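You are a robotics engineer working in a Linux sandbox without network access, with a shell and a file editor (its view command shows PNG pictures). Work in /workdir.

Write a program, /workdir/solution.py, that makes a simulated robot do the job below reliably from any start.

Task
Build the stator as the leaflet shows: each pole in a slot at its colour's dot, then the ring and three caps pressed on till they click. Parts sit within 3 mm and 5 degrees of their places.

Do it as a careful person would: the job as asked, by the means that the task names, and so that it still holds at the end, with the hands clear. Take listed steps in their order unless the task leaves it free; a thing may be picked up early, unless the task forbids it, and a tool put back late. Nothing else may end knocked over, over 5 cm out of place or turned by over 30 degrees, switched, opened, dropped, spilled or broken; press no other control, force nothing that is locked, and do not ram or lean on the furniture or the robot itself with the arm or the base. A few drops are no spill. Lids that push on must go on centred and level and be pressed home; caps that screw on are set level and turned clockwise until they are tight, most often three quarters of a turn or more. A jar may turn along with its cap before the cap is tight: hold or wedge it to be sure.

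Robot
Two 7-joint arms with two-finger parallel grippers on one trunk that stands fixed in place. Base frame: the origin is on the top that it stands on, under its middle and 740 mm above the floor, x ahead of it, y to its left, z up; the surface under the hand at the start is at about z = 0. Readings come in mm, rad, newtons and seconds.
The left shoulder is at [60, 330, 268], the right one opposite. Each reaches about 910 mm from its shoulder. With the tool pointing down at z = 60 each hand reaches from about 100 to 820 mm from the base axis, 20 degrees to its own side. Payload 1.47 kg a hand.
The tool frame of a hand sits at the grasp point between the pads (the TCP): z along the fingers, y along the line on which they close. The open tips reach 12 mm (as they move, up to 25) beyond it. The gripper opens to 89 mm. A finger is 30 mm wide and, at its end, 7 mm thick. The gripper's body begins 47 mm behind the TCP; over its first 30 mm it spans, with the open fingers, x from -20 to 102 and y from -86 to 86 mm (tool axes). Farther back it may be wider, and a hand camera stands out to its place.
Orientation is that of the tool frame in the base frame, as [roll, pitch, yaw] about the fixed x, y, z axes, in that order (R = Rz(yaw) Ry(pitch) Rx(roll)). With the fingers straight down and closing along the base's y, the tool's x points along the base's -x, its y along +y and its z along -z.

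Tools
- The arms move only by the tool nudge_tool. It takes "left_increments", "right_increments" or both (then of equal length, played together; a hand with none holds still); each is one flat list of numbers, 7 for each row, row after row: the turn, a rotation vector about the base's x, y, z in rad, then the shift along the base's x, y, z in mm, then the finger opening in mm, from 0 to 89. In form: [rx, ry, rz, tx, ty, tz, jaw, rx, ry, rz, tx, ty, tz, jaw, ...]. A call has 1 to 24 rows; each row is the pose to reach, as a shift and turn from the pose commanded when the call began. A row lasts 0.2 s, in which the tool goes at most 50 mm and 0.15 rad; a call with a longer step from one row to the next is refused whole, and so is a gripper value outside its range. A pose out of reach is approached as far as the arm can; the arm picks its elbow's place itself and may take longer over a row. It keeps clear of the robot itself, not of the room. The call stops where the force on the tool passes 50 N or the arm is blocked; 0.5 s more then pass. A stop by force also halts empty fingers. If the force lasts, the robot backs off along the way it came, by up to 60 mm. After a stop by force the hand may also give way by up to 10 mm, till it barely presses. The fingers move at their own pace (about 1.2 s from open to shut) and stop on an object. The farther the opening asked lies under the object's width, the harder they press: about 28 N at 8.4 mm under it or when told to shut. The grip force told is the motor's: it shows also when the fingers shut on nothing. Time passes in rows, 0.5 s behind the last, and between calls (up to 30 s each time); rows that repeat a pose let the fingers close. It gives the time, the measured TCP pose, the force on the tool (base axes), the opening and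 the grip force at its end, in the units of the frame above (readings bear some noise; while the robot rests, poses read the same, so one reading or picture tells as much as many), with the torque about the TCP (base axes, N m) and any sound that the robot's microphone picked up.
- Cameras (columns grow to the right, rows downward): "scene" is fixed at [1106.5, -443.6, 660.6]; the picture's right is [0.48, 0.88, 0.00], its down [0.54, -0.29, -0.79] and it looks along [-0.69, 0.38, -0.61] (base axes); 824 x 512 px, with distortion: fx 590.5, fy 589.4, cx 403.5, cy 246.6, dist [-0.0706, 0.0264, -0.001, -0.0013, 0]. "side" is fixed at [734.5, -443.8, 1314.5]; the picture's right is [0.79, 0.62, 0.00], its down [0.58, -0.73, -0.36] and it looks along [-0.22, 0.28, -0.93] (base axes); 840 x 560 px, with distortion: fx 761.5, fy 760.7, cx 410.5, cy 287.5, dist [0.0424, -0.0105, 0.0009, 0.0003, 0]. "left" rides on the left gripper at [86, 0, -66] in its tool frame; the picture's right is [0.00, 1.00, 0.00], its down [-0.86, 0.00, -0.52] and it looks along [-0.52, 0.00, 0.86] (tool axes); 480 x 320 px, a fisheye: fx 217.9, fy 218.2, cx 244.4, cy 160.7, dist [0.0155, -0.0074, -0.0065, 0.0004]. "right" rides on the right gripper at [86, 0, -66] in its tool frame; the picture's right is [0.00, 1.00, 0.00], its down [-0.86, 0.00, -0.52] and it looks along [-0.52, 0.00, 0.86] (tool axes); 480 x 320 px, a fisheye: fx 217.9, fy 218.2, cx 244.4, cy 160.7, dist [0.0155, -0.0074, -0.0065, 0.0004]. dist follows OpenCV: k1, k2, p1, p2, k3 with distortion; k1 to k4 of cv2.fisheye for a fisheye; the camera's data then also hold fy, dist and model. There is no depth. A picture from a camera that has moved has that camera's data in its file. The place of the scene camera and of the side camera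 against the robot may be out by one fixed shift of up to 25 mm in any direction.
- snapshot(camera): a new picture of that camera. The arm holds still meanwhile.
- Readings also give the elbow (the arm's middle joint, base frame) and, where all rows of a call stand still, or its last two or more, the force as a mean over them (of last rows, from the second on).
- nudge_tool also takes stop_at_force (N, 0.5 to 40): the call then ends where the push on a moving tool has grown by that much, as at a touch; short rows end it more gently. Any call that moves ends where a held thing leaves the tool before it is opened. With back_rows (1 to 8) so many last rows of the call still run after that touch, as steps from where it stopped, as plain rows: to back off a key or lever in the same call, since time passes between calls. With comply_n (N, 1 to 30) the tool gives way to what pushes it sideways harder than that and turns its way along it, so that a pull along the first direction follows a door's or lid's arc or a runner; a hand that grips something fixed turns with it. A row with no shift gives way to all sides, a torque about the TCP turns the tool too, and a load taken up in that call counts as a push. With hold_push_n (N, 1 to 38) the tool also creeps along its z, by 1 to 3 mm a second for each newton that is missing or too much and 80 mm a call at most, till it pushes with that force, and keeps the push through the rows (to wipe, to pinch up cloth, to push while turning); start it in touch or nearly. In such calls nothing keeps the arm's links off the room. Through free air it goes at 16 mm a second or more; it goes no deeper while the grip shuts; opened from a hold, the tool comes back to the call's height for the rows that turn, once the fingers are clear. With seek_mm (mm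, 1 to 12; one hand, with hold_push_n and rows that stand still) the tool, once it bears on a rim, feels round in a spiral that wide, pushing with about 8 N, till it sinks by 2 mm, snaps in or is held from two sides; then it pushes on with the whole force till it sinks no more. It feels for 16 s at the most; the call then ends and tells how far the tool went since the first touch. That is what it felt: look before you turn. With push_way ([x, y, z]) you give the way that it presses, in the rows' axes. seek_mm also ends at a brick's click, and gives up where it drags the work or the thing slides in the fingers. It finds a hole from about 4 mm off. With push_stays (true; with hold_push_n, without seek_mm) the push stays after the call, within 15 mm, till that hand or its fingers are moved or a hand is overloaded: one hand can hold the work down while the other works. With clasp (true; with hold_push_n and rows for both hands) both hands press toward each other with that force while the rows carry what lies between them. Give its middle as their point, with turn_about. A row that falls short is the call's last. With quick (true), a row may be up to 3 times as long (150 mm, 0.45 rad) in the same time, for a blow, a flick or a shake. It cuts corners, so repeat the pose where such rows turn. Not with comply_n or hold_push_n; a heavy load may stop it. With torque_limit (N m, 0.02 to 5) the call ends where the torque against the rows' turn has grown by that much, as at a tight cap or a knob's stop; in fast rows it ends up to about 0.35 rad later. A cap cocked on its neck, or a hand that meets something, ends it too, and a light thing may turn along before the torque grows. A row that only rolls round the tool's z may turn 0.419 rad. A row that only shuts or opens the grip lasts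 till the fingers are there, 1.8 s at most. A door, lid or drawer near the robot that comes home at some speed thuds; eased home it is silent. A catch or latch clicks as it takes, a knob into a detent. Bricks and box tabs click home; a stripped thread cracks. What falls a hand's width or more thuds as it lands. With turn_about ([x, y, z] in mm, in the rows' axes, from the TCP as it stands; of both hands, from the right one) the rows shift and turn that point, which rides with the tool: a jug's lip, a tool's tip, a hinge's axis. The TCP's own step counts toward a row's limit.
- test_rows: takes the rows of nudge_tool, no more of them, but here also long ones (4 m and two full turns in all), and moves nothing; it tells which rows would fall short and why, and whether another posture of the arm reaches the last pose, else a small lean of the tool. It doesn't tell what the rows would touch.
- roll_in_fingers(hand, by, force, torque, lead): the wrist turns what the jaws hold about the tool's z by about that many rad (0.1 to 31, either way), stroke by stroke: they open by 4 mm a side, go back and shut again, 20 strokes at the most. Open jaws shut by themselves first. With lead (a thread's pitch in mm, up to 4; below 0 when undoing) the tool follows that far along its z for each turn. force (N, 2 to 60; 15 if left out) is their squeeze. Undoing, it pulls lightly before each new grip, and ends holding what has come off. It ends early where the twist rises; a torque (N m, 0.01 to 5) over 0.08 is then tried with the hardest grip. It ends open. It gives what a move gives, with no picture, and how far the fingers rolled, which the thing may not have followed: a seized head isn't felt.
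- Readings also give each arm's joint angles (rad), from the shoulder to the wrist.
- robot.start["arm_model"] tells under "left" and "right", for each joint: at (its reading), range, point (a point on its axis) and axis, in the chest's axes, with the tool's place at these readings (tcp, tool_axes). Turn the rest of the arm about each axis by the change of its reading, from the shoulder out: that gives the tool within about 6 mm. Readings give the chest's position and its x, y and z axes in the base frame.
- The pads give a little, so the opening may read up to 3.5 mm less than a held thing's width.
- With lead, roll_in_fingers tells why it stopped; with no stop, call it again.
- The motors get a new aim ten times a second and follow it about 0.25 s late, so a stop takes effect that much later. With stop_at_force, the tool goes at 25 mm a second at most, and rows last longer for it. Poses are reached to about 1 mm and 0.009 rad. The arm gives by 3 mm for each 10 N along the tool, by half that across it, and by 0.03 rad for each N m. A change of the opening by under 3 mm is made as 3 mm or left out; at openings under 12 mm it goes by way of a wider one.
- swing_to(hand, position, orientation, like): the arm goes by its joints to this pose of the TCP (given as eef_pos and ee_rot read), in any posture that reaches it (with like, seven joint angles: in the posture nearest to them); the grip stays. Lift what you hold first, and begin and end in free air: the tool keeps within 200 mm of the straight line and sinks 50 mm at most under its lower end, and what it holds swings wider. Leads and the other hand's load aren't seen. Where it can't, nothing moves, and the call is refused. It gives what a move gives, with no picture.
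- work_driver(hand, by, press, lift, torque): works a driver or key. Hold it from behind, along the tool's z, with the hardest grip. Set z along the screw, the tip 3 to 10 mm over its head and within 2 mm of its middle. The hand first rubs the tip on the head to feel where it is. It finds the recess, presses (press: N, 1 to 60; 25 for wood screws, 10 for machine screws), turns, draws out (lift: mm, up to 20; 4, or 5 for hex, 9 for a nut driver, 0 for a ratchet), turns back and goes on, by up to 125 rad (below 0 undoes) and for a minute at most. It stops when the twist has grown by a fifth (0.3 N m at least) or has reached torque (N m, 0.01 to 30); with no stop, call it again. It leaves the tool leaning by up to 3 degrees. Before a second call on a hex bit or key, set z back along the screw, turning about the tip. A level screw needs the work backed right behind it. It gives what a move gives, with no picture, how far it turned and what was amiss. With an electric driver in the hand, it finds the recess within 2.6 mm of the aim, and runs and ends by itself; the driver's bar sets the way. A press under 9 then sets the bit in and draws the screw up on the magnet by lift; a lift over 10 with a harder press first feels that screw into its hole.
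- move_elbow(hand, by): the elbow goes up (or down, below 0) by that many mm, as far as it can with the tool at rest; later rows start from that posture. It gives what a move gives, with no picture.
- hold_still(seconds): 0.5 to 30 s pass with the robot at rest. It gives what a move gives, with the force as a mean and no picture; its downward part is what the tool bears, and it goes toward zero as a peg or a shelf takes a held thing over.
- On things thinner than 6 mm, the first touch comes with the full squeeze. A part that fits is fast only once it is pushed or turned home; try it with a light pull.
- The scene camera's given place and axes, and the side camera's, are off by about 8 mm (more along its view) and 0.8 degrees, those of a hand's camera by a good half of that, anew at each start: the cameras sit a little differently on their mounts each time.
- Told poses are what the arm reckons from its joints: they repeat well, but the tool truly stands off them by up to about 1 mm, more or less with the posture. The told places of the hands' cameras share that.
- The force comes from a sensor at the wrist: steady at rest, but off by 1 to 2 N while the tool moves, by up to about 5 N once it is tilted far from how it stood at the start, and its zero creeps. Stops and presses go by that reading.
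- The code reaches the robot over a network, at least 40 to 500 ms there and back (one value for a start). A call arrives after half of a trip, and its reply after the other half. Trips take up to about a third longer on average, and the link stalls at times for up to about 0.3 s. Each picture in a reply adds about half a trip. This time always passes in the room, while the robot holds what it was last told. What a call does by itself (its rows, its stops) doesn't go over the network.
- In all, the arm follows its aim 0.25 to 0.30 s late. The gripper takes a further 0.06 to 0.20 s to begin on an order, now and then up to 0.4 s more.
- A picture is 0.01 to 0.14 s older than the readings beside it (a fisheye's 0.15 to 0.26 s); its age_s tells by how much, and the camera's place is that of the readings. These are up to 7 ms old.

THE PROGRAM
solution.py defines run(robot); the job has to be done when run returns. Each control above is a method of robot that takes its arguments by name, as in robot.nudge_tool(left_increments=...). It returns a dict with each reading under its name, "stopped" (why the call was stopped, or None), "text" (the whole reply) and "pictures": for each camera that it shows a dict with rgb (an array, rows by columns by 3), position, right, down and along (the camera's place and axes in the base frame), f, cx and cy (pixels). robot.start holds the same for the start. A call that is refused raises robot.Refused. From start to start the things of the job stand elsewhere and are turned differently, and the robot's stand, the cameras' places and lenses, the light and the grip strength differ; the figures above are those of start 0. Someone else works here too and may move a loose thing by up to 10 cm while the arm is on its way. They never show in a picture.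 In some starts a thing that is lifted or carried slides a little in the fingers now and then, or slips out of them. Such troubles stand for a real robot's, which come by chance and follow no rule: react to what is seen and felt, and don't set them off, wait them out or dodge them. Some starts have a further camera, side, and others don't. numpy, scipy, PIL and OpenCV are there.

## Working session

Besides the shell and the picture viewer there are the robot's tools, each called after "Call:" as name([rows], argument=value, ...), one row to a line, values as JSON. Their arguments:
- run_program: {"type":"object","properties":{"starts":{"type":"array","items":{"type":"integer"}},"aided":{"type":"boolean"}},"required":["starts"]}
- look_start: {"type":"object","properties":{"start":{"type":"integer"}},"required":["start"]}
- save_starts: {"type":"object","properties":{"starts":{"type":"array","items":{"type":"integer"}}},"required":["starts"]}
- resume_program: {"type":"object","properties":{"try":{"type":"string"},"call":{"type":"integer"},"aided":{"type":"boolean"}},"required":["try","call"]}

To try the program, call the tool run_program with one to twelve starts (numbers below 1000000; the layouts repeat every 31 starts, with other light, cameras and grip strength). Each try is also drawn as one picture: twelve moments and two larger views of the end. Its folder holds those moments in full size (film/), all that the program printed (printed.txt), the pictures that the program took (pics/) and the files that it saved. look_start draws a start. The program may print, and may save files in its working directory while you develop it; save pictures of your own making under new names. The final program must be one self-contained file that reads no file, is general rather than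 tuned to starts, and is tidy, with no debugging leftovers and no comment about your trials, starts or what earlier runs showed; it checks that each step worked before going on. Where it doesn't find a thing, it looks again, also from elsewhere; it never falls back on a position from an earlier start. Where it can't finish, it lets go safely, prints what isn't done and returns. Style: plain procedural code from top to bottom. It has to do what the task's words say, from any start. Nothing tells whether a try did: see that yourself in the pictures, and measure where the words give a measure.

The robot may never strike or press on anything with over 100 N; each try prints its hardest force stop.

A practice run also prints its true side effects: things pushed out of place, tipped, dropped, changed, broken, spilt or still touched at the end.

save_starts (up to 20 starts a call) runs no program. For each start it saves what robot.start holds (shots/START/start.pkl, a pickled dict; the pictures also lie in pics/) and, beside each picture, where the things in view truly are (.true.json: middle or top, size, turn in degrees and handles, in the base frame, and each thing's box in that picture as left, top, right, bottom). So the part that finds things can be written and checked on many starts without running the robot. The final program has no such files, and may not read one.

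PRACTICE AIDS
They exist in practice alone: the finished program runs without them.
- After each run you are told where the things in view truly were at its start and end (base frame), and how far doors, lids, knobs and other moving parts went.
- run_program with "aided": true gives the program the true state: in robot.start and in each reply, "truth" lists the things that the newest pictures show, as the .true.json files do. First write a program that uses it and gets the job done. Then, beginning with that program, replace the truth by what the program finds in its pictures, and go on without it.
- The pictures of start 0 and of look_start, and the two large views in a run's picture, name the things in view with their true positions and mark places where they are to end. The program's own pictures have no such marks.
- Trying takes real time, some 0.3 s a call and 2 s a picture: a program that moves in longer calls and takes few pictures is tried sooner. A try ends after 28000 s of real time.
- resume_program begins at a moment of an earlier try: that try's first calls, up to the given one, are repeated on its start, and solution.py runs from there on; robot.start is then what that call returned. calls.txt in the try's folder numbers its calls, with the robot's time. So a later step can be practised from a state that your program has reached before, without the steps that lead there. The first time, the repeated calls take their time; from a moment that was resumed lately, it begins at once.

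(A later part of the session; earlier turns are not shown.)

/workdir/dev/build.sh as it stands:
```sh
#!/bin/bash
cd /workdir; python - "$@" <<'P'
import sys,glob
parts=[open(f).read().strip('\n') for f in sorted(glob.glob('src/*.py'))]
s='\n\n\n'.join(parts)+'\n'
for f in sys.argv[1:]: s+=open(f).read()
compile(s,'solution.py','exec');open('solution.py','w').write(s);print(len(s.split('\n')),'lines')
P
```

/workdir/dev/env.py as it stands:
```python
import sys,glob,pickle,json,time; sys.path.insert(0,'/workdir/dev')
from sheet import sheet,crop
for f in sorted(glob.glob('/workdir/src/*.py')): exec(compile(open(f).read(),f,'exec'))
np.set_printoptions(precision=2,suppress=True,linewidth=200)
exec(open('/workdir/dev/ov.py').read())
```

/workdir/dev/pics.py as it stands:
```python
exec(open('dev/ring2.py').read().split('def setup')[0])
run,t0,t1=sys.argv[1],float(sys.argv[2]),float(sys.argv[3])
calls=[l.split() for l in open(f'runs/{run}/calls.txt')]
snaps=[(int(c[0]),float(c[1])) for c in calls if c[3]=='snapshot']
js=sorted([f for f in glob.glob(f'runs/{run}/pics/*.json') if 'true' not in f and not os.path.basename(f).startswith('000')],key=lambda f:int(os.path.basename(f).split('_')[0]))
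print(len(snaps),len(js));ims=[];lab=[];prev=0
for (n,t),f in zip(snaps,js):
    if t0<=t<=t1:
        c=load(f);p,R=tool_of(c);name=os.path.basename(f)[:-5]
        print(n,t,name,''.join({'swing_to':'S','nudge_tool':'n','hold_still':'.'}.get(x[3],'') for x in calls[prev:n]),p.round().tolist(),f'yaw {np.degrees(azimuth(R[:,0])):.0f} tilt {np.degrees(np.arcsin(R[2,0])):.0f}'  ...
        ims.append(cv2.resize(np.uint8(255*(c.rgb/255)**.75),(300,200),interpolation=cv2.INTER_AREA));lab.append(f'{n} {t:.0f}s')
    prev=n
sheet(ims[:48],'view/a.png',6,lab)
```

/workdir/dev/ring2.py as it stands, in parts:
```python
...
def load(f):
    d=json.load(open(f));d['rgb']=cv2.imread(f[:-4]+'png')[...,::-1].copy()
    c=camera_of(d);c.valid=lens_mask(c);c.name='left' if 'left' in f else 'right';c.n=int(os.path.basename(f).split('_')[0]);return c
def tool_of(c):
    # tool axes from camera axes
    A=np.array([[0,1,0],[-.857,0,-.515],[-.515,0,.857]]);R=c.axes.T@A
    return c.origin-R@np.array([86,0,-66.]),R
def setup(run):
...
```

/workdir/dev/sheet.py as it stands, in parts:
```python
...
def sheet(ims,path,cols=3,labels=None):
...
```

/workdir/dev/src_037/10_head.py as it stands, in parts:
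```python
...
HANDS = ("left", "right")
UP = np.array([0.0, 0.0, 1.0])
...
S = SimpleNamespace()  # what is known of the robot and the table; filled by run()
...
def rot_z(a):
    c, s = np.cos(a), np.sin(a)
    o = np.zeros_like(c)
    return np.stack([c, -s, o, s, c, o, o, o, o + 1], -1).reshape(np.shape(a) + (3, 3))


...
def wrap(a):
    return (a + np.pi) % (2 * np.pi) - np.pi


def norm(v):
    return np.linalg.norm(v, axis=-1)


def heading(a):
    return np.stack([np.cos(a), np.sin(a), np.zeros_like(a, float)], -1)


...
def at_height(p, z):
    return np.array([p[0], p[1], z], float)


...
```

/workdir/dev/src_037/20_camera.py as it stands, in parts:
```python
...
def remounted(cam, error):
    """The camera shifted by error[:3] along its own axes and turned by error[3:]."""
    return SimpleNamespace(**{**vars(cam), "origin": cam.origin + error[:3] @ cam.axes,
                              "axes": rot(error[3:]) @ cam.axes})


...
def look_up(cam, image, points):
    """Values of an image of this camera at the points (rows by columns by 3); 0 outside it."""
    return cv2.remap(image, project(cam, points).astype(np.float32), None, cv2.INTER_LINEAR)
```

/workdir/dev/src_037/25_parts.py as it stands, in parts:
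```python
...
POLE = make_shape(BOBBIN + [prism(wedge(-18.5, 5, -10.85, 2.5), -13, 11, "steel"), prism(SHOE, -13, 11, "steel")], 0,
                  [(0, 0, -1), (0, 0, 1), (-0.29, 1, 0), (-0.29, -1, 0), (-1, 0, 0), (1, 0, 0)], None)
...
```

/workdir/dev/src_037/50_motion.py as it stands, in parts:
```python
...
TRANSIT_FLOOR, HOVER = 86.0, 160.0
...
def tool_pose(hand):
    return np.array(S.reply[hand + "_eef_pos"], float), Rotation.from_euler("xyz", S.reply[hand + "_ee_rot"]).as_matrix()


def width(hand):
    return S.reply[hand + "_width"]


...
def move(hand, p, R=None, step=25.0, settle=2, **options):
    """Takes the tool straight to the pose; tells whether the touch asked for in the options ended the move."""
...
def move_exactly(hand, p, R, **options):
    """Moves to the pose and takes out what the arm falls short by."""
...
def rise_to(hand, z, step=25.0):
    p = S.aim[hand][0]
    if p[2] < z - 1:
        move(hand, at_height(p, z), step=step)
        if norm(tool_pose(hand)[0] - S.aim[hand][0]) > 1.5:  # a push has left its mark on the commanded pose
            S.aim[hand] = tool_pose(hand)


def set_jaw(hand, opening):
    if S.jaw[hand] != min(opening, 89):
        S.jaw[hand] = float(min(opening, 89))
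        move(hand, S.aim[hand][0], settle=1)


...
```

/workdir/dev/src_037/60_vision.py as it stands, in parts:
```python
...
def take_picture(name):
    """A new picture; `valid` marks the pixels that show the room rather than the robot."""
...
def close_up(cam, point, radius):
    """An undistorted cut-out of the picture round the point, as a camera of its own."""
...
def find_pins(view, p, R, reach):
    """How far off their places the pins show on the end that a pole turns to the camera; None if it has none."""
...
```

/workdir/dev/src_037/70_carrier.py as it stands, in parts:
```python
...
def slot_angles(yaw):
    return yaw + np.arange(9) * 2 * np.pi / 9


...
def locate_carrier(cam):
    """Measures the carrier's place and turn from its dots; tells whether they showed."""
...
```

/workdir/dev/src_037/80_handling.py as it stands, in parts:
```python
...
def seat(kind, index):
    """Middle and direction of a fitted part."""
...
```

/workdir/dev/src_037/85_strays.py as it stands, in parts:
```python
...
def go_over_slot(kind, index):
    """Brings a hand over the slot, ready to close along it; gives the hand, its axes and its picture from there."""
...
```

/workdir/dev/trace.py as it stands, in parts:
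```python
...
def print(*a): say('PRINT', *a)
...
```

View /workdir/view/a.png

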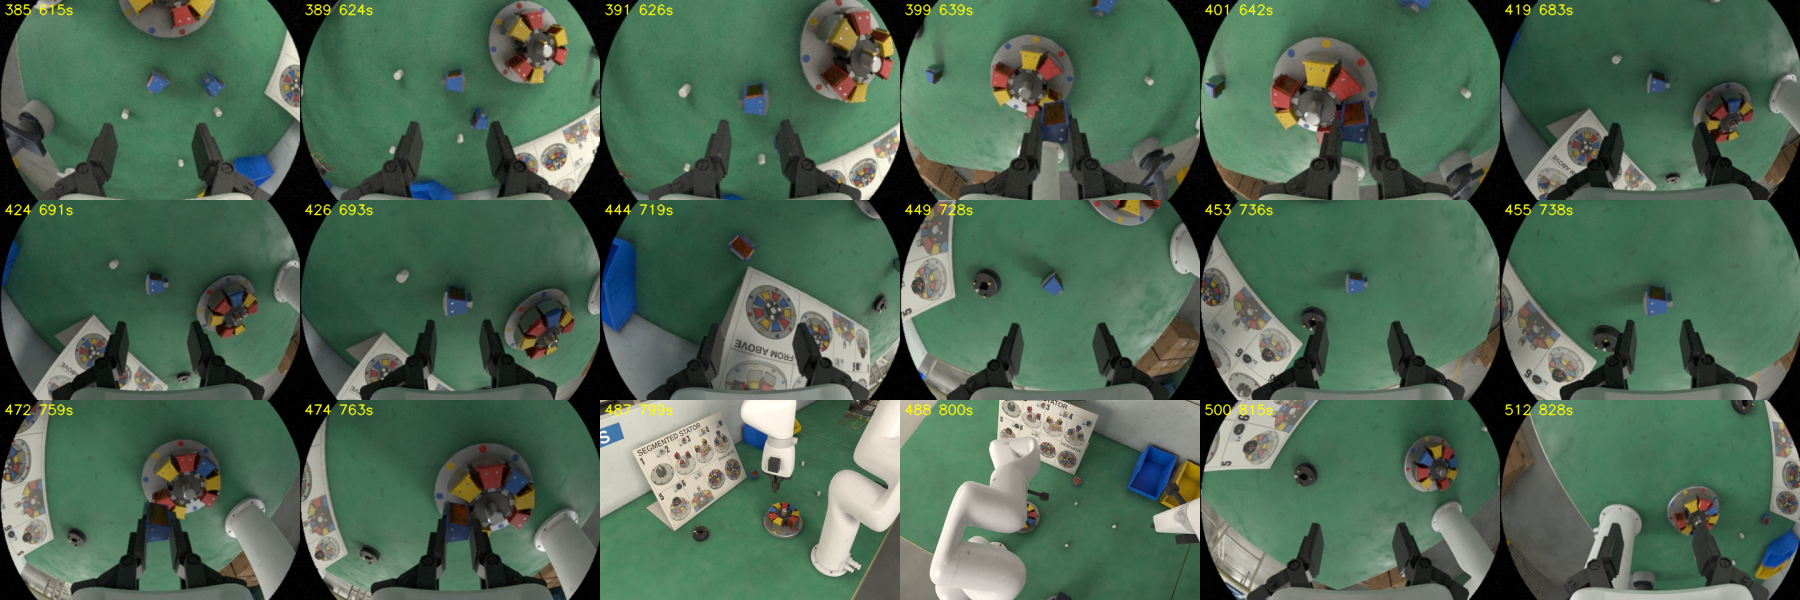

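```bash
cd /workdir && python dev/pics.py 037_start1028 1040 1385; cat > dev/pins1.py <<'E'
exec(open('dev/ring2.py').read().split("if __name__")[0])
run=sys.argv[1];cams=setup(run);a,b=int(sys.argv[2]),int(sys.argv[3]);ims=[];lab=[]
for c in cams:
    p,R=tool_of(c)
    if a<=c.n<=b and norm((p-S.centre)[:2])<110:
        n=c.n;c=remounted(c,S.mount[c.name])
        if not locate_carrier(c): continue
        row=[]
        for i in range(9):
            m,an=seat('red',i);s=find_pins(close_up(c,m,POLE.radius+5),m,rot_z(an),3.5);row.append(np.nan if s is None else s[1])
        print(n,c.name[0],(p-S.centre).round(),S.centre[:2].round(1),f'{np.degrees(S.yaw):.1f}',np.round(row,1))
        g=S.centre+np.stack(np.meshgrid(np.arange(-80,80,.4),np.arange(80,-80,-.4),[48.]),-1)[:,:,0]
        ims.append(np.uint8(255*(look_up(c,c.rgb,g)/255)**.7));lab.append(n)
print(np.degrees(wrap(slot_angles(S.yaw))).round());sheet(ims[:20],'view/a.png',4,lab)
E
python dev/pins1.py 037_start1028 700 960
```

```text
144 144
647 1062.2 699_left nnnnnnnnnnnSSSSSSSSSSSSSS. [319.0, 316.0, 161.0] yaw 16 tilt -0
650 1066.1 703_left S. [256.0, 350.0, 160.0] yaw 106 tilt -0
664 1084.7 717_right nSSSSSSSSSSS. [251.0, 297.0, 161.0] yaw -164 tilt -0
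669 1094.9 722_right SSS. [286.0, 255.0, 160.0] yaw -74 tilt -0
674 1103.6 727_right nSSn [239.0, 277.0, 111.0] yaw -51 tilt -0
693 1130.5 747_left nnnnSSSSSSSSSSSSS. [308.0, 336.0, 160.0] yaw 42 tilt -0
696 1134.5 750_left S. [236.0, 339.0, 160.0] yaw 132 tilt -0
712 1158.2 766_right nSSSSSSSSSSSSS. [234.0, 269.0, 160.0] yaw -138 tilt -0
716 1167.5 770_right SS. [305.0, 266.0, 160.0] yaw -48 tilt -0
721 1175.2 775_right nSSn [239.0, 276.0, 111.0] yaw -51 tilt -0
740 1200.4 795_left nnnnSSSSSSSSSSSSS. [320.0, 312.0, 160.0] yaw 10 tilt -0
743 1204.3 798_left S. [261.0, 352.0, 161.0] yaw 100 tilt -0
758 1224.4 813_right nSSSSSSSSSSSS. [250.0, 299.0, 160.0] yaw -170 tilt -0
764 1236.1 819_right SSSS. [280.0, 254.0, 160.0] yaw -80 tilt -0
770 1244.8 826_right nSSSn [239.0, 277.0, 111.0] yaw -51 tilt 0
789 1271.0 845_left nnnnnSSSSSSSSSSSS. [307.0, 339.0, 161.0] yaw 45 tilt -0
812 1312.4 869_right nSSSSSSSSSSSSSSSSSSSS. [235.0, 338.0, 160.0] yaw 135 tilt -0
817 1318.3 874_right SSS. [235.0, 268.0, 160.0] yaw -135 tilt -0
821 1327.0 878_right SS. [306.0, 268.0, 160.0] yaw -45 tilt -0
826 1336.7 883_right nSSn [229.0, 304.0, 111.0] yaw 89 tilt -0
836 1354.0 893_right nnnnnnSSn [238.0, 277.0, 111.0] yaw -51 tilt 0
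846 1369.8 903_left nnnnSSSS. [451.0, 541.0, 161.0] yaw 16 tilt -0
850 1377.3 907_left nS. [459.0, 548.0, 160.0] yaw 42 tilt -0
852 1379.4 909_left n [459.0, 547.0, 77.0] yaw 43 tilt 0
703 l [-15.  48. 160.] [270.7 302.5] -21.1 [ 0.3 -0.7 -0.8 -0.5  0.  -0.3 -1.1  0.5  0.3]
717 r [-21.  -6. 161.] [271.2 303.1] -21.0 [ 0.4  0.1 -0.2 -1.2 -0.9 -1.  -0.7  1.1  0.9]
722 r [ 14. -49. 160.] [271.5 303.3] -21.1 [ 1.   0.7  0.3  nan -0.3 -1.1 -2.1  0.5  0.7]
727 r [-33. -26. 111.] [271.3 303.2] -20.9 [ 0.8  0.6  0.3 -0.9 -1.  -2.  -1.9  0.7  0.8]
747 l [ 37.  34. 160.] [270.5 302.3] -21.1 [-0.2 -0.2  0.5 -1.1  0.6 -0.8  nan  0.1  0.2]
750 l [-35.  37. 160.] [270.9 302.3] -21.1 [-0.1 -0.7 -0.3 -0.2 -0.1 -0.3 -1.3  1.2  0.4]
766 r [-38. -34. 160.] [271.2 303.1] -20.9 [-0.2  0.2 -0.1 -0.7 -1.4 -1.4 -0.9  1.5  1.4]
770 r [ 33. -37. 160.] [271.4 303.2] -20.9 [ 0.9  0.9  0.3 -1.1 -0.8 -1.5 -2.   0.2  0.4]
775 r [-32. -27. 111.] [271.3 303.3] -20.9 [ 0.8  0.5  0.2 -1.1 -1.2 -2.1 -2.   0.7  0.8]
795 l [ 50.   9. 160.] [270.7 302.6] -21.1 [ 0.2  0.1  0.4 -0.1  0.2 -1.  -1.4  0.1 -0.2]
798 l [ -9.  50. 161.] [270.6 302.3] -21.1 [ 0.2 -0.9 -0.1 -0.7  0.1 -0.2 -1.   0.7  0.1]
813 r [-21.  -5. 160.] [271.2 303.1] -21.0 [ 0.6 -0.2 -0.1 -1.4 -1.  -1.  -0.8  1.3  0.4]
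819 r [  9. -50. 160.] [271.3 303.1] -21.0 [ 1.   0.8  0.3 -0.  -1.3 -1.6 -2.   0.6  0.8]
826 r [-33. -27. 111.] [271.4 303.4] -20.9 [ 0.8  0.6  0.3  1.8 -1.1 -2.  -1.9  0.4  0.9]
845 l [ 36.  36. 161.] [270.9 302.3] -21.1 [-0.7 -0.5  0.3  0.   0.4 -1.3 -2.1  0.3  0.4]
869 r [-36.  35. 160.] [271.1 302.7] -21.0 [-0.3 -0.9 -0.2 -0.4 -0.2 -0.2 -0.5  1.   0.7]
874 r [-37. -35. 160.] [271.4 303.1] -20.9 [ 0.1 -0.1 -0.1 -0.5 -1.  -1.6 -1.1  0.9  1.1]
878 r [ 35. -35. 160.] [271.2 303.4] -20.9 [ 0.8  0.8  0.6 -0.9 -0.8 -1.7 -1.6 -0.1  0.5]
883 r [-42.   1. 111.] [271. 303.] -20.9 [-0.1 -0.8 -0.4 -0.6  0.1 -0.4 -0.4  1.3 -0.2]
893 r [-33. -27. 111.] [271.2 303.6] -20.8 [ 0.8  0.5  0.3 -0.4 -1.2 -2.2 -1.9  0.5  1. ]
924 l [ -1.   1. 161.] [270.9 302.4] -21.0 [ 1.6 -0.3 -0.2 -1.  -0.7 -0.9 -1.3  0.9  0.7]
926 l [ -2.   0. 107.] [270.8 302.4] -21.0 [ 3.5 -2.3  2.9 -1.7 -1.  -1.3 -0.9  1.8 -0.6]
931 l [ 1. -0. 77.] [271.1 304.1] -21.6 [ 0.1 -0.4 -0.9 -1.5 -1.1 -1.2 -0.7  1.8  0.9]
935 l [ 0. -0. 77.] [271.1 303.9] -21.7 [ 0.4  0.   0.2 -1.1 -1.2 -1.2 -0.5  1.8 -2.6]
[ -22.   18.   58.   98.  138.  178. -142. -102.  -62.]
```

View /workdir/view/a.png

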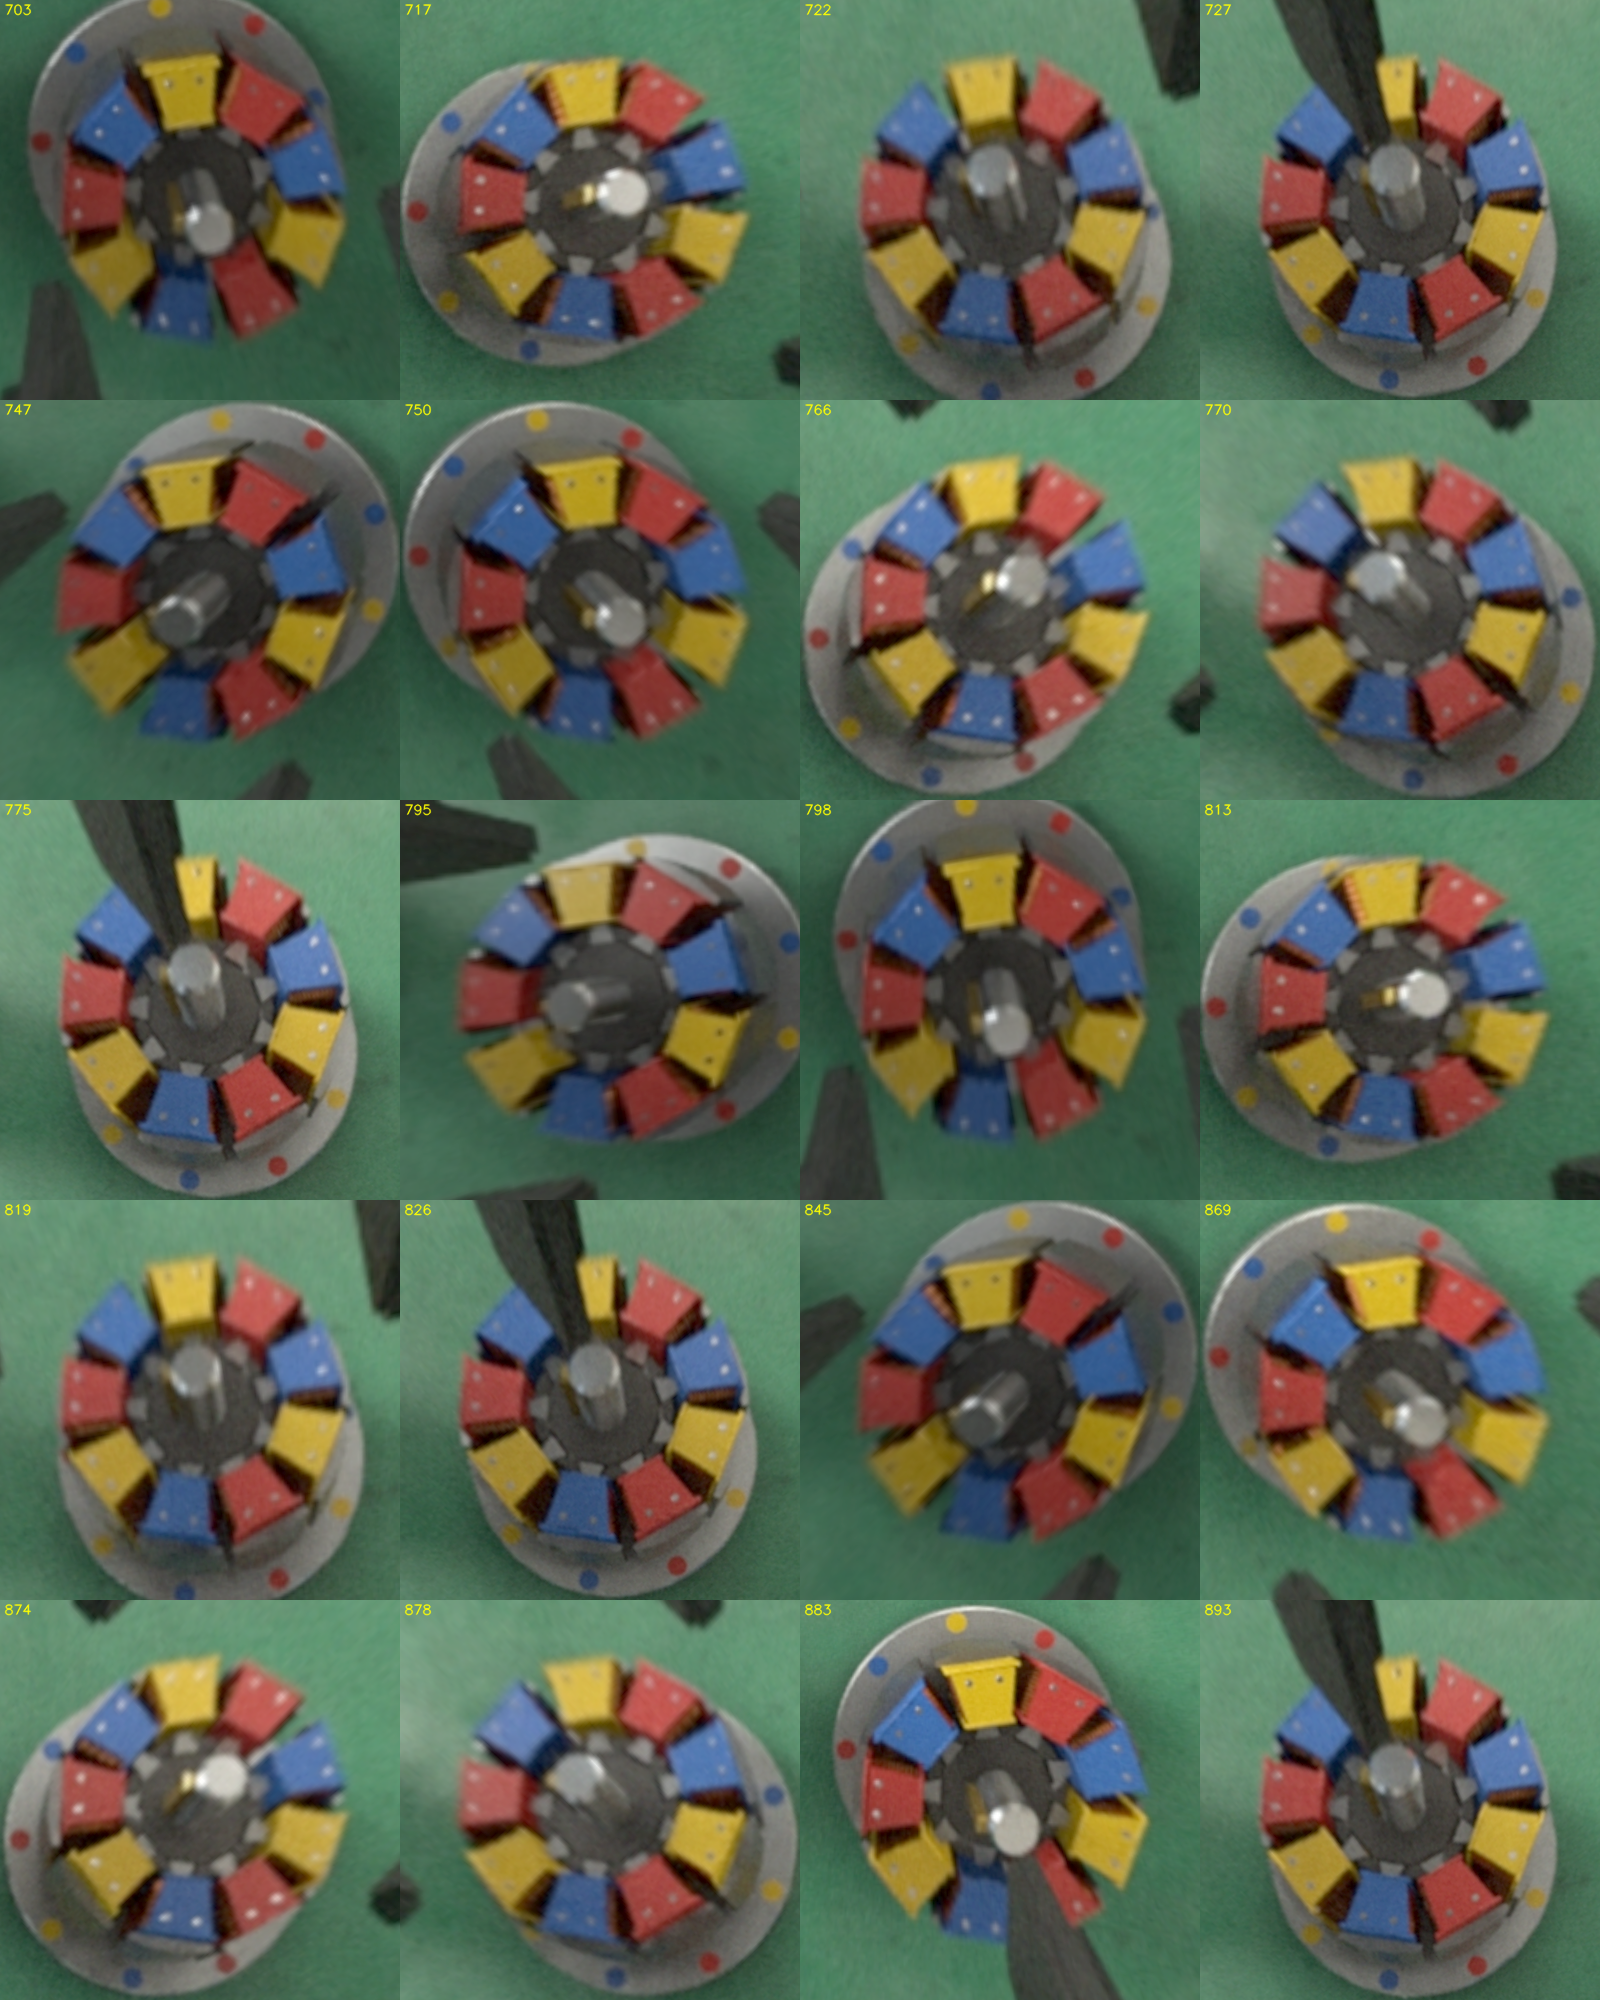

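```bash
cd /workdir && cat dev/exp17.py; cat > dev/str1.py <<'E'
exec(open('dev/ring2.py').read().split('def setup')[0])
for run in sorted(glob.glob('runs/03[5678]_*')):
    calls=[l.split() for l in open(f'{run}/calls.txt')];snaps=[int(c[0]) for c in calls if c[3]=='snapshot']
    js=sorted([f for f in glob.glob(f'{run}/pics/*.json') if 'true' not in f and not os.path.basename(f).startswith('000')],key=lambda f:int(os.path.basename(f).split('_')[0]))
    out=[]
    for k,(n,f) in enumerate(zip(snaps,js)):
        d=json.load(open(f))
        if abs(d['position'][2]-177)<1.6 and d.get('model')=='fisheye':
            seq=''.join({'swing_to':'S','nudge_tool':'n','hold_still':'.'}.get(x[3],'|') for x in calls[n:n+14]).split('|')[0]
            before=''.join({'swing_to':'S','nudge_tool':'n','hold_still':'.'}.get(x[3],'|') for x in calls[n-4:n-1])
            if '|' not in before: out.append((n,before,seq))
    print(run,out)
E
python dev/str1.py; grep -h -A12 -i "inject\|straight" runs/035_start4/trace.txt | cut -c1-170 | head -60
```

```text
TIME_LIMIT = 1600
def pole_errs():
    T = S.truth; c = [t for t in T if 'carrier' in t['name']][0]; out = {}
    for i in range(9):
        for t in T:
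            if 'pole' in t['name'] and norm(seat('red', i)[0] - t['centre']) < 5: out[i] = (t['yaw'] - c['yaw'] - 30 + 20) % 40 - 20
    return out
_psw = poles_sit_well
DONE = []
def poles_sit_well():
    if not DONE:
        DONE.append(1)
        for (kind, index), a in zip(S.fitted[1::3], (0.11, -0.11, 0.09)):
            hand, R, _ = go_over_slot(kind, index)
            middle, angle = seat(kind, index)
            set_jaw(hand, 32)
            move_exactly(hand, middle + 1.15 * heading(angle) + 50 * UP, R, stop_at_force=6)
            move(hand, S.aim[hand][0] - 12 * UP, step=2, stop_at_force=3)
            set_jaw(hand, 16)
            move(hand, S.aim[hand][0] + 17 * a * heading(angle + np.pi / 2), rot_z(a) @ R, settle=4)
            set_jaw(hand, 29); rise_to(hand, HOVER); take_picture(hand)
            say('INJECT', index, a, pole_errs())
    r = _psw(); say('CHECK', r, pole_errs()); return r
traced('straighten_pole', lambda r, k, i: f'{i} {[take_picture(h) for h in HANDS] and pole_errs()}')
traced('set_jaw', lambda r, h, o: f'{o} {width(h)} {tool_pose(h)[0]} {S.reply[h + "_contact_force"]}' if DONE and o == 16 else '')
runs/035_start20 [(529, 'Snn', 'nnnnnnnn'), (543, 'SSn', 'nnnnnnn'), (556, 'SSn', 'nnnnnnn'), (588, 'SSn', 'nnnnnnn'), (602, 'SSn', 'nnnnnn'), (616, 'Snn', 'nnnnnn')]
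runs/035_start26 [(476, 'Snn', 'nnnnnnn'), (488, 'nSn', 'nnnnnnn'), (501, 'Snn', 'nnnnnnnn')]
runs/035_start4 [(408, 'Snn', 'nnnnnnn'), (422, 'SSn', 'nnnnnnn'), (434, 'nSn', 'nnnnnnnn'), (467, 'Snn', 'nnnnnnn'), (481, 'Snn', 'nnnnnn')]
runs/036_start1009 []
runs/036_start1010 []
runs/036_start1011 []
runs/036_start1012 [(585, 'Snn', 'nnnnnnnSSn'), (596, 'SSn', 'nnnnnSS.'), (623, 'nSn', 'nnnnnnnnS.')]
runs/036_start1013 [(659, 'nSn', 'nnnnnS.'), (683, 'nSn', 'nnnnnS.')]
runs/036_start1014 []
runs/036_start1015 []
runs/036_start1016 []
runs/036_start1017 []
runs/036_start1018 []
runs/036_start1019 []
runs/036_start1020 []
runs/037_start1021 [(536, 'nSn', 'nnnnnnnS.')]
runs/037_start1022 []
runs/037_start1023 []
runs/037_start1024 []
runs/037_start1025 []
runs/037_start1026 [(501, 'Snn', 'nnnnnnnSn'), (511, 'nSn', 'nnnnnnSSS.')]
runs/037_start1027 []
runs/037_start1028 [(674, 'SSn', 'nnnnSSSSSSSSSS'), (721, 'SSn', 'nnnnSSSSSSSSSS'), (770, 'SSn', 'nnnnnSSSSSSSSS'), (826, 'SSn', 'nnnnnnSSn'), (836, 'SSn', 'nnnnSSSS.')]
runs/037_start1029 []
runs/037_start1030 []
runs/037_start1031 []
runs/037_start1032 [(435, 'nSn', 'nnnnnS.')]
runs/038_start1022 []
runs/038_start1028 [(513, 'nn.', 'nn.')]
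 416 INJECT 6 0.11 {0: 0.0, 1: 1.0, 2: 0.0, 3: 0.0, 4: 2.0, 5: 1.0, 6: -1.0, 7: 0.0, 8: 1.0}
 417 set_jaw -> 
 422 locate_carrier -> True [382.06, -166.54] -13.11 stat[382, -167, 32]y-43t0
 423 set_jaw -> 
 426 set_jaw -> 16 24.3 [ 420.  -147.8   68.8] [-1.7, -2.6, 1.0]
 428 set_jaw -> 
 430 INJECT 1 -0.11 {0: 0.0, 1: -5.0, 2: 0.0, 3: 0.0, 4: 2.0, 5: 1.0, 6: -1.0, 7: 0.0, 8: 1.0}
 431 set_jaw -> 
 434 locate_carrier -> True [382.12, -166.39] -13.25 stat[382, -167, 32]y-43t0
 435 set_jaw -> 
 439 set_jaw -> 16 24.3 [ 398.6 -127.8   70. ] [-0.5, -2.8, 1.4]
 441 set_jaw -> 
 443 INJECT 2 0.09 {0: 0.0, 1: -3.0, 2: 4.0, 3: 0.0, 4: 2.0, 5: 0.0, 6: -1.0, 7: -1.0, 8: 1.0}
 444 set_jaw -> 
 447 locate_carrier -> True [382.25, -166.91] -13.22 stat[382, -167, 32]y-43t0
 450 locate_carrier -> True [382.57, -166.81] -13.14 stat[382, -167, 32]y-43t0
 451 set_jaw -> 
 457 locate_carrier -> True [381.22, -167.17] -13.03 stat[382, -167, 32]y-43t0
 462 locate_carrier -> True [382.4, -167.11] -13.17 stat[382, -167, 32]y-43t0
 462 locate_carrier -> True [382.25, -166.91] -13.22 stat[382, -167, 32]y-43t0
 462 locate_carrier -> True [382.57, -166.81] -13.14 stat[382, -167, 32]y-43t0
 462 locate_carrier -> True [381.22, -167.17] -13.03 stat[382, -167, 32]y-43t0
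 462 locate_carrier -> True [382.4, -167.11] -13.17 stat[382, -167, 32]y-43t0
 463 set_jaw -> 
 467 locate_carrier -> True [382.12, -166.27] -13.14 stat[382, -167, 32]y-43t0
--
 476 straighten_pole -> 1 {0: 0.0, 1: 0.0, 2: 1.0, 3: 0.0, 4: 2.0, 5: 0.0, 6: -1.0, 7: -1.0, 8: 1.0}
 477 set_jaw -> 
 481 locate_carrier -> True [382.09, -166.59] -13.15 stat[382, -167, 32]y-43t0
 482 set_jaw -> 
 485 set_jaw -> 16 24.3 [ 399.  -127.8   69.7] [-1.1, -3.2, 1.6]
 486 set_jaw -> 
 489 straighten_pole -> 2 {0: 0.0, 1: 0.0, 2: 0.0, 3: 0.0, 4: 1.0, 5: 0.0, 6: -1.0, 7: -1.0, 8: 1.0}
 489 CHECK False {0: 0.0, 1: 0.0, 2: 0.0, 3: 0.0, 4: 1.0, 5: 0.0, 6: -1.0, 7: -1.0, 8: 1.0}
 490 set_jaw -> 
 493 locate_carrier -> True [382.46, -166.67] -13.09 stat[382, -167, 32]y-43t0
 496 locate_carrier -> True [382.36, -166.74] -13.26 stat[382, -167, 32]y-43t0
 502 locate_carrier -> True [381.2, -167.08] -13.04 stat[382, -167, 32]y-43t0
 507 locate_carrier -> True [382.53, -166.68] -13.22 stat[382, -167, 32]y-43t0
 507 locate_carrier -> True [382.46, -166.67] -13.08 stat[382, -167, 32]y-43t0
 507 locate_carrier -> True [382.36, -166.74] -13.26 stat[382, -167, 32]y-43t0
 507 locate_carrier -> True [381.2, -167.08] -13.04 stat[382, -167, 32]y-43t0
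 507 locate_carrier -> True [382.53, -166.68] -13.22 stat[382, -167, 32]y-43t0
 507 CHECK True {0: 0.0, 1: 0.0, 2: 0.0, 3: 0.0, 4: 1.0, 5: 0.0, 6: -1.0, 7: -1.0, 8: 1.0}
 511 match_part -> ring [206.5  45.5  14. ] y118.9 up1.0 mis0.11 mk1.0 li0.92 conn[207, 45, 14]y-151t0
```

```bash
cd /workdir && python - <<'E'
import pickle
from types import SimpleNamespace
st=pickle.load(open('runs/038_start1022/states.pkl','rb'));print({n:pickle.loads(s)[1] for n,s in st.items()})
E
cat > dev/exp18.py <<'E'

def load_state(run, n):
    d, kind, left = pickle.loads(pickle.load(open(f'/workdir/runs/{run}/states.pkl', 'rb'))[n])
    vars(S).update(d)
def begin(robot, run, n):
    load_state(run, n); S.robot, S.reply = robot, robot.start
    S.failed = {h: [] for h in HANDS}; S.in_vain = []
    S.aim, S.settled = {h: tool_pose(h) for h in HANDS}, False
    S.jaw = {h: float(round(width(h))) if width(h) > 5 else 0.0 for h in HANDS}; S.stator_looks = 0
def _run(robot):
    begin(robot, '038_start1022', CALL)
    for index in (S.key, (S.key + 1) % 9, (S.key + 4) % 9):
        hand, R, _ = go_over_slot('red', index)
        middle, angle = seat('red', index)
        set_jaw(hand, 42)
        for lateral, r_in in [(0, r) for r in (25, 26, 27, 28, 29, 24, 23, 22, 21, 20)] + [(2, 25), (2, 26), (2, 27), (-2, 25), (-2, 26), (-2, 27)]:
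            p = middle + (r_in + 21 - 41.9) * heading(angle) + lateral * heading(angle + np.pi / 2)
            move_exactly(hand, p + 52 * UP, R, stop_at_force=6)
            f0 = np.array(S.reply[hand + '_contact_force'])
            t = move(hand, S.aim[hand][0] - 14 * UP, step=2, stop_at_force=3)
            say('PROBE', hand, index == S.key, r_in, lateral, t, ((tool_pose(hand)[0] - S.centre) @ rot_z(angle)).round(1), ((S.reply[hand + '_contact_force'] - f0) @ rot_z(angle)).round(1), S.reply[hand + '_torque'])
            move(hand, at_height(S.aim[hand][0], 88))
        rise_to(hand, HOVER); locate_carrier(take_picture(hand))
E
```

```text
{72: 'red', 104: 'red', 135: 'red', 190: 'yellow', 224: 'yellow', 256: 'yellow', 289: 'blue', 333: 'blue', 364: 'blue', 427: 'ring', 463: 'cap', 498: 'cap', 534: 'cap'}
```

```bash
cd /workdir && sed -i 's/CALL)/427)/' dev/exp18.py && dev/build.sh dev/trace.py dev/exp18.py
```

```text
2040 lines
```

Call:
resume_program(try="038_start1022", call=427, aided=true)

```text
start 1022: the program ran to its end; ended at 985 s after 189 calls; force stops 0; side effects: none; picture: runs/039_start1022/film.png
truly, at the start (base frame, mm): stator carrier middle [376.0, -209.0, 32.0], turned 44.0 degrees; red stator pole middle [177.0, -271.0, 19.0], turned -131.0 degrees; yellow stator pole middle [513.0, -450.0, 19.0], turned -161.0 degrees; blue stator pole middle [221.0, -117.0, 19.0], turned 122.0 degrees; red stator pole middle [447.0, -102.0, 19.0], turned -97.0 degrees; yellow stator pole middle [347.0, 6.0, 19.0], turned 159.0 degrees; blue stator pole middle [502.0, -273.0, 19.0], turned 175.0 degrees; red stator pole middle [176.0, 8.0, 19.0], turned -125.0 degrees; yellow stator pole middle [431.0, -25.0,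 19.0], turned 3.0 degrees; blue stator pole middle [527.0, -172.0, 19.0], turned -15.0 degrees; connection ring middle [238.0, 89.0, 14.0], turned 6.0 degrees; masking cap middle [673.0, -336.0, 9.0], turned -60.0 degrees; masking cap middle [771.0, -341.0, 9.0], turned 34.0 degrees; masking cap middle [612.0, -364.0, 9.0], turned -168.0 degrees; stator leaflet middle [563.0, 54.0, 133.0], turned -42.0 degrees
truly, at the end (base frame, mm): stator carrier middle [375.0, -211.0, 32.0], turned 44.0 degrees; red stator pole middle [335.0, -221.0, 31.0], turned -166.0 degrees; yellow stator pole middle [359.0, -173.0, 31.0], turned 114.0 degrees; blue stator pole middle [338.0, -192.0, 31.0], turned 154.0 degrees; red stator pole middle [405.0, -241.0, 31.0], turned -44.0 degrees; yellow stator pole middle [350.0, -245.0, 31.0], turned -126.0 degrees; blue stator pole middle [378.0, -253.0, 31.0], turned -87.0 degrees; red stator pole middle [387.0, -170.0, 31.0], turned 74.0 degrees; yellow stator pole middle [418.0, -216.0, 31.0], turned -7.0 degrees; blue stator pole middle [410.0, -188.0, 31.0], turned 34.0 degrees; connection ring middle [238.0, 89.0, 14.0], turned 6.0 degrees; masking cap middle [673.0, -336.0, 9.0], turned -60.0 degrees; masking cap middle [771.0, -341.0, 9.0], turned 34.0 degrees; masking cap middle [612.0, -364.0, 9.0], turned -168.0 degrees; stator leaflet middle [563.0, 54.0, 133.0], turned -42.0 degrees
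calls 189 pics 6 cpu 2 0 prints;  189 locate_carrier -> True [375.24, -209.99] -6.52 stat[375, -211, 32]y44t0
```

```bash
cd /workdir; d=$(ls -d runs/* | tail -1); echo $d; grep -E "PROBE|locate|Error|Trace" $d/trace.txt | cut -c1-170
```

```text
runs/039_start1022
   5 locate_carrier -> True [375.56, -210.34] -6.37 stat[375, -211, 32]y44t0
   9 PROBE right True 25 0 True [46.5  0.8 77.5] [-0.   0.1  0.7] [0.11, 0.11, -0.01]
  12 PROBE right True 26 0 True [46.9 -0.2 77.8] [-0.1 -0.3  0.9] [0.12, 0.18, 0.01]
  15 PROBE right True 27 0 False [48.2 -0.3 69.1] [ 0.5 -0.1  0.2] [0.11, 0.13, 0.0]
  18 PROBE right True 28 0 False [48.3  0.2 69. ] [-0.1 -0.5 -0.1] [0.09, 0.09, 0.0]
  22 PROBE right True 29 0 True [51.3  0.4 73.8] [-0.6 -0.3  1.6] [0.09, 0.15, 0.01]
  26 PROBE right True 24 0 True [45.1  0.1 77.7] [0.3 0.  0.9] [0.1, 0.15, 0.01]
  30 PROBE right True 23 0 True [44.5  0.8 77.3] [0.2 0.2 1.1] [0.08, 0.16, 0.01]
  34 PROBE right True 22 0 True [43.6  0.6 79.2] [1.1 0.2 0. ] [0.1, 0.19, 0.0]
  38 PROBE right True 21 0 True [42.1  0.4 79.8] [-0.1 -0.2  0.5] [0.11, 0.14, 0.01]
  41 PROBE right True 20 0 True [41.2 -0.  80.5] [-0.2 -0.2 -0.1] [0.12, 0.08, 0.01]
  45 PROBE right True 25 2 True [46.   2.6 77.3] [0.4 0.1 0.3] [0.1, 0.16, 0.01]
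  48 PROBE right True 26 2 True [48.1  2.3 74.6] [ 1.5  0.1 -0.9] [0.1, 0.08, -0.02]
  52 PROBE right True 27 2 False [48.1  1.3 69.2] [-0.4  0.1 -0.3] [0.07, 0.08, 0.0]
  56 PROBE right True 25 -2 True [45.8 -1.5 77.5] [-0.3 -0.3  0.7] [0.14, 0.12, 0.01]
  59 PROBE right True 26 -2 True [46.9 -2.5 77.5] [-0.2 -0.2  0.7] [0.09, 0.13, 0.0]
  63 PROBE right True 27 -2 True [48.2 -2.1 72.3] [ 0.  -0.1 -0.3] [0.1, 0.1, 0.0]
  66 locate_carrier -> True [375.48, -210.35] -6.34 stat[375, -211, 32]y44t0
  70 locate_carrier -> True [375.47, -210.59] -6.44 stat[375, -211, 32]y44t0
  73 PROBE right False 25 0 True [46.6 -0.1 69.5] [1.8 0.6 0.3] [0.07, 0.15, -0.01]
  77 PROBE right False 26 0 False [47.  -0.  68.3] [ 0.   0.  -0.1] [0.12, 0.12, -0.01]
  80 PROBE right False 27 0 False [47.8 -0.1 69.4] [ 0.  -0.3  0.1] [0.11, 0.08, 0.0]
  83 PROBE right False 28 0 True [49.   0.3 73.2] [ 0.2 -0.3  0.1] [0.1, 0.11, 0.0]
  86 PROBE right False 29 0 True [50.2  0.3 73.8] [0.5 0.1 0.8] [0.09, 0.11, 0.0]
  89 PROBE right False 24 0 True [44.8  0.2 76.2] [-0.   0.4  1. ] [0.09, 0.14, -0.02]
  92 PROBE right False 23 0 True [44.9 -0.1 76.4] [0.1 0.4 0.4] [0.08, 0.06, -0.03]
  96 PROBE right False 22 0 True [43.5 -0.7 79. ] [1.7 0.1 0.4] [0.07, 0.08, -0.01]
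 100 PROBE right False 21 0 True [43.3 -0.7 79.3] [ 0.8 -0.6  0.3] [0.12, 0.08, 0.01]
 103 PROBE right False 20 0 True [40.5  0.4 80.1] [-0.1  0.1  0.5] [0.06, 0.06, 0.0]
 106 PROBE right False 25 2 True [45.6  2.4 70.1] [ 0.5 -0.1 -0.6] [0.1, 0.04, -0.02]
 109 PROBE right False 26 2 False [47.   2.  69.3] [-0.1 -0.3 -0.3] [0.08, 0.08, -0.01]
 113 PROBE right False 27 2 True [48.4  1.9 73.5] [-0.4 -0.1  0.6] [0.07, 0.11, 0.01]
 116 PROBE right False 25 -2 True [46.2 -2.  76.1] [0.5 0.1 0.2] [0.04, 0.07, 0.01]
 120 PROBE right False 26 -2 False [47.4 -2.2 69.4] [-0.   0.2  0.3] [0.06, 0.05, -0.01]
 123 PROBE right False 27 -2 False [47.4 -2.1 69.1] [-0.1  0.1 -0.2] [0.07, 0.06, 0.0]
 126 locate_carrier -> True [375.31, -210.55] -6.43 stat[375, -211, 32]y44t0
 132 locate_carrier -> True [375.09, -210.21] -6.61 stat[375, -211, 32]y44t0
 135 PROBE left False 25 0 False [45.4 -0.4 69.2] [0.  0.1 0.8] [0.12, 0.03, -0.02]
 138 PROBE left False 26 0 False [47.1  0.1 69.2] [-0.6 -0.1  0.2] [0.14, 0.15, -0.01]
 141 PROBE left False 27 0 False [47.7  0.  69.2] [ 0.2 -0.1  0.1] [0.12, 0.09, -0.01]
 144 PROBE left False 28 0 True [48.9  0.1 72.5] [0.4 0.4 0.1] [0.1, 0.06, -0.01]
 148 PROBE left False 29 0 True [49.5  0.1 72. ] [-0.1  0.1  0. ] [0.1, 0.12, -0.01]
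 152 PROBE left False 24 0 False [44.9  0.3 68.7] [-0.3 -0.1  0. ] [0.1, 0.12, -0.02]
 156 PROBE left False 23 0 False [44.3 -0.  69.2] [-0.6 -0.1 -0.2] [0.14, 0.13, -0.01]
 159 PROBE left False 22 0 True [42.6 -0.1 78.8] [ 0.5 -0.2  0.3] [0.12, 0.08, -0.02]
 162 PROBE left False 21 0 True [42.3 -0.1 79.4] [0.3 0.1 0.1] [0.14, 0.09, -0.02]
 165 PROBE left False 20 0 True [40.7 -0.2 80.2] [-0.1 -0.1  0.6] [0.1, 0.06, -0.01]
 169 PROBE left False 25 2 False [45.9  2.  69.1] [ 0.1 -0.1  0.5] [0.14, 0.09, -0.02]
 173 PROBE left False 26 2 False [46.9  1.7 68.9] [-0.1  0.4 -0.1] [0.14, 0.04, -0.02]
 176 PROBE left False 27 2 False [48.1  2.1 69. ] [-0.  -0.1 -0.8] [0.13, 0.08, -0.01]
 179 PROBE left False 25 -2 False [46.3 -1.6 68.8] [0.  0.3 0.2] [0.14, 0.06, -0.01]
 183 PROBE left False 26 -2 False [46.9 -2.2 69.2] [0.2 0.1 0.7] [0.12, 0.12, -0.02]
 186 PROBE left False 27 -2 False [47.8 -1.8 69.1] [-0.4 -0.1 -0.2] [0.15, 0.15, -0.03]
 189 locate_carrier -> True [375.24, -209.99] -6.52 stat[375, -211, 32]y44t0
```

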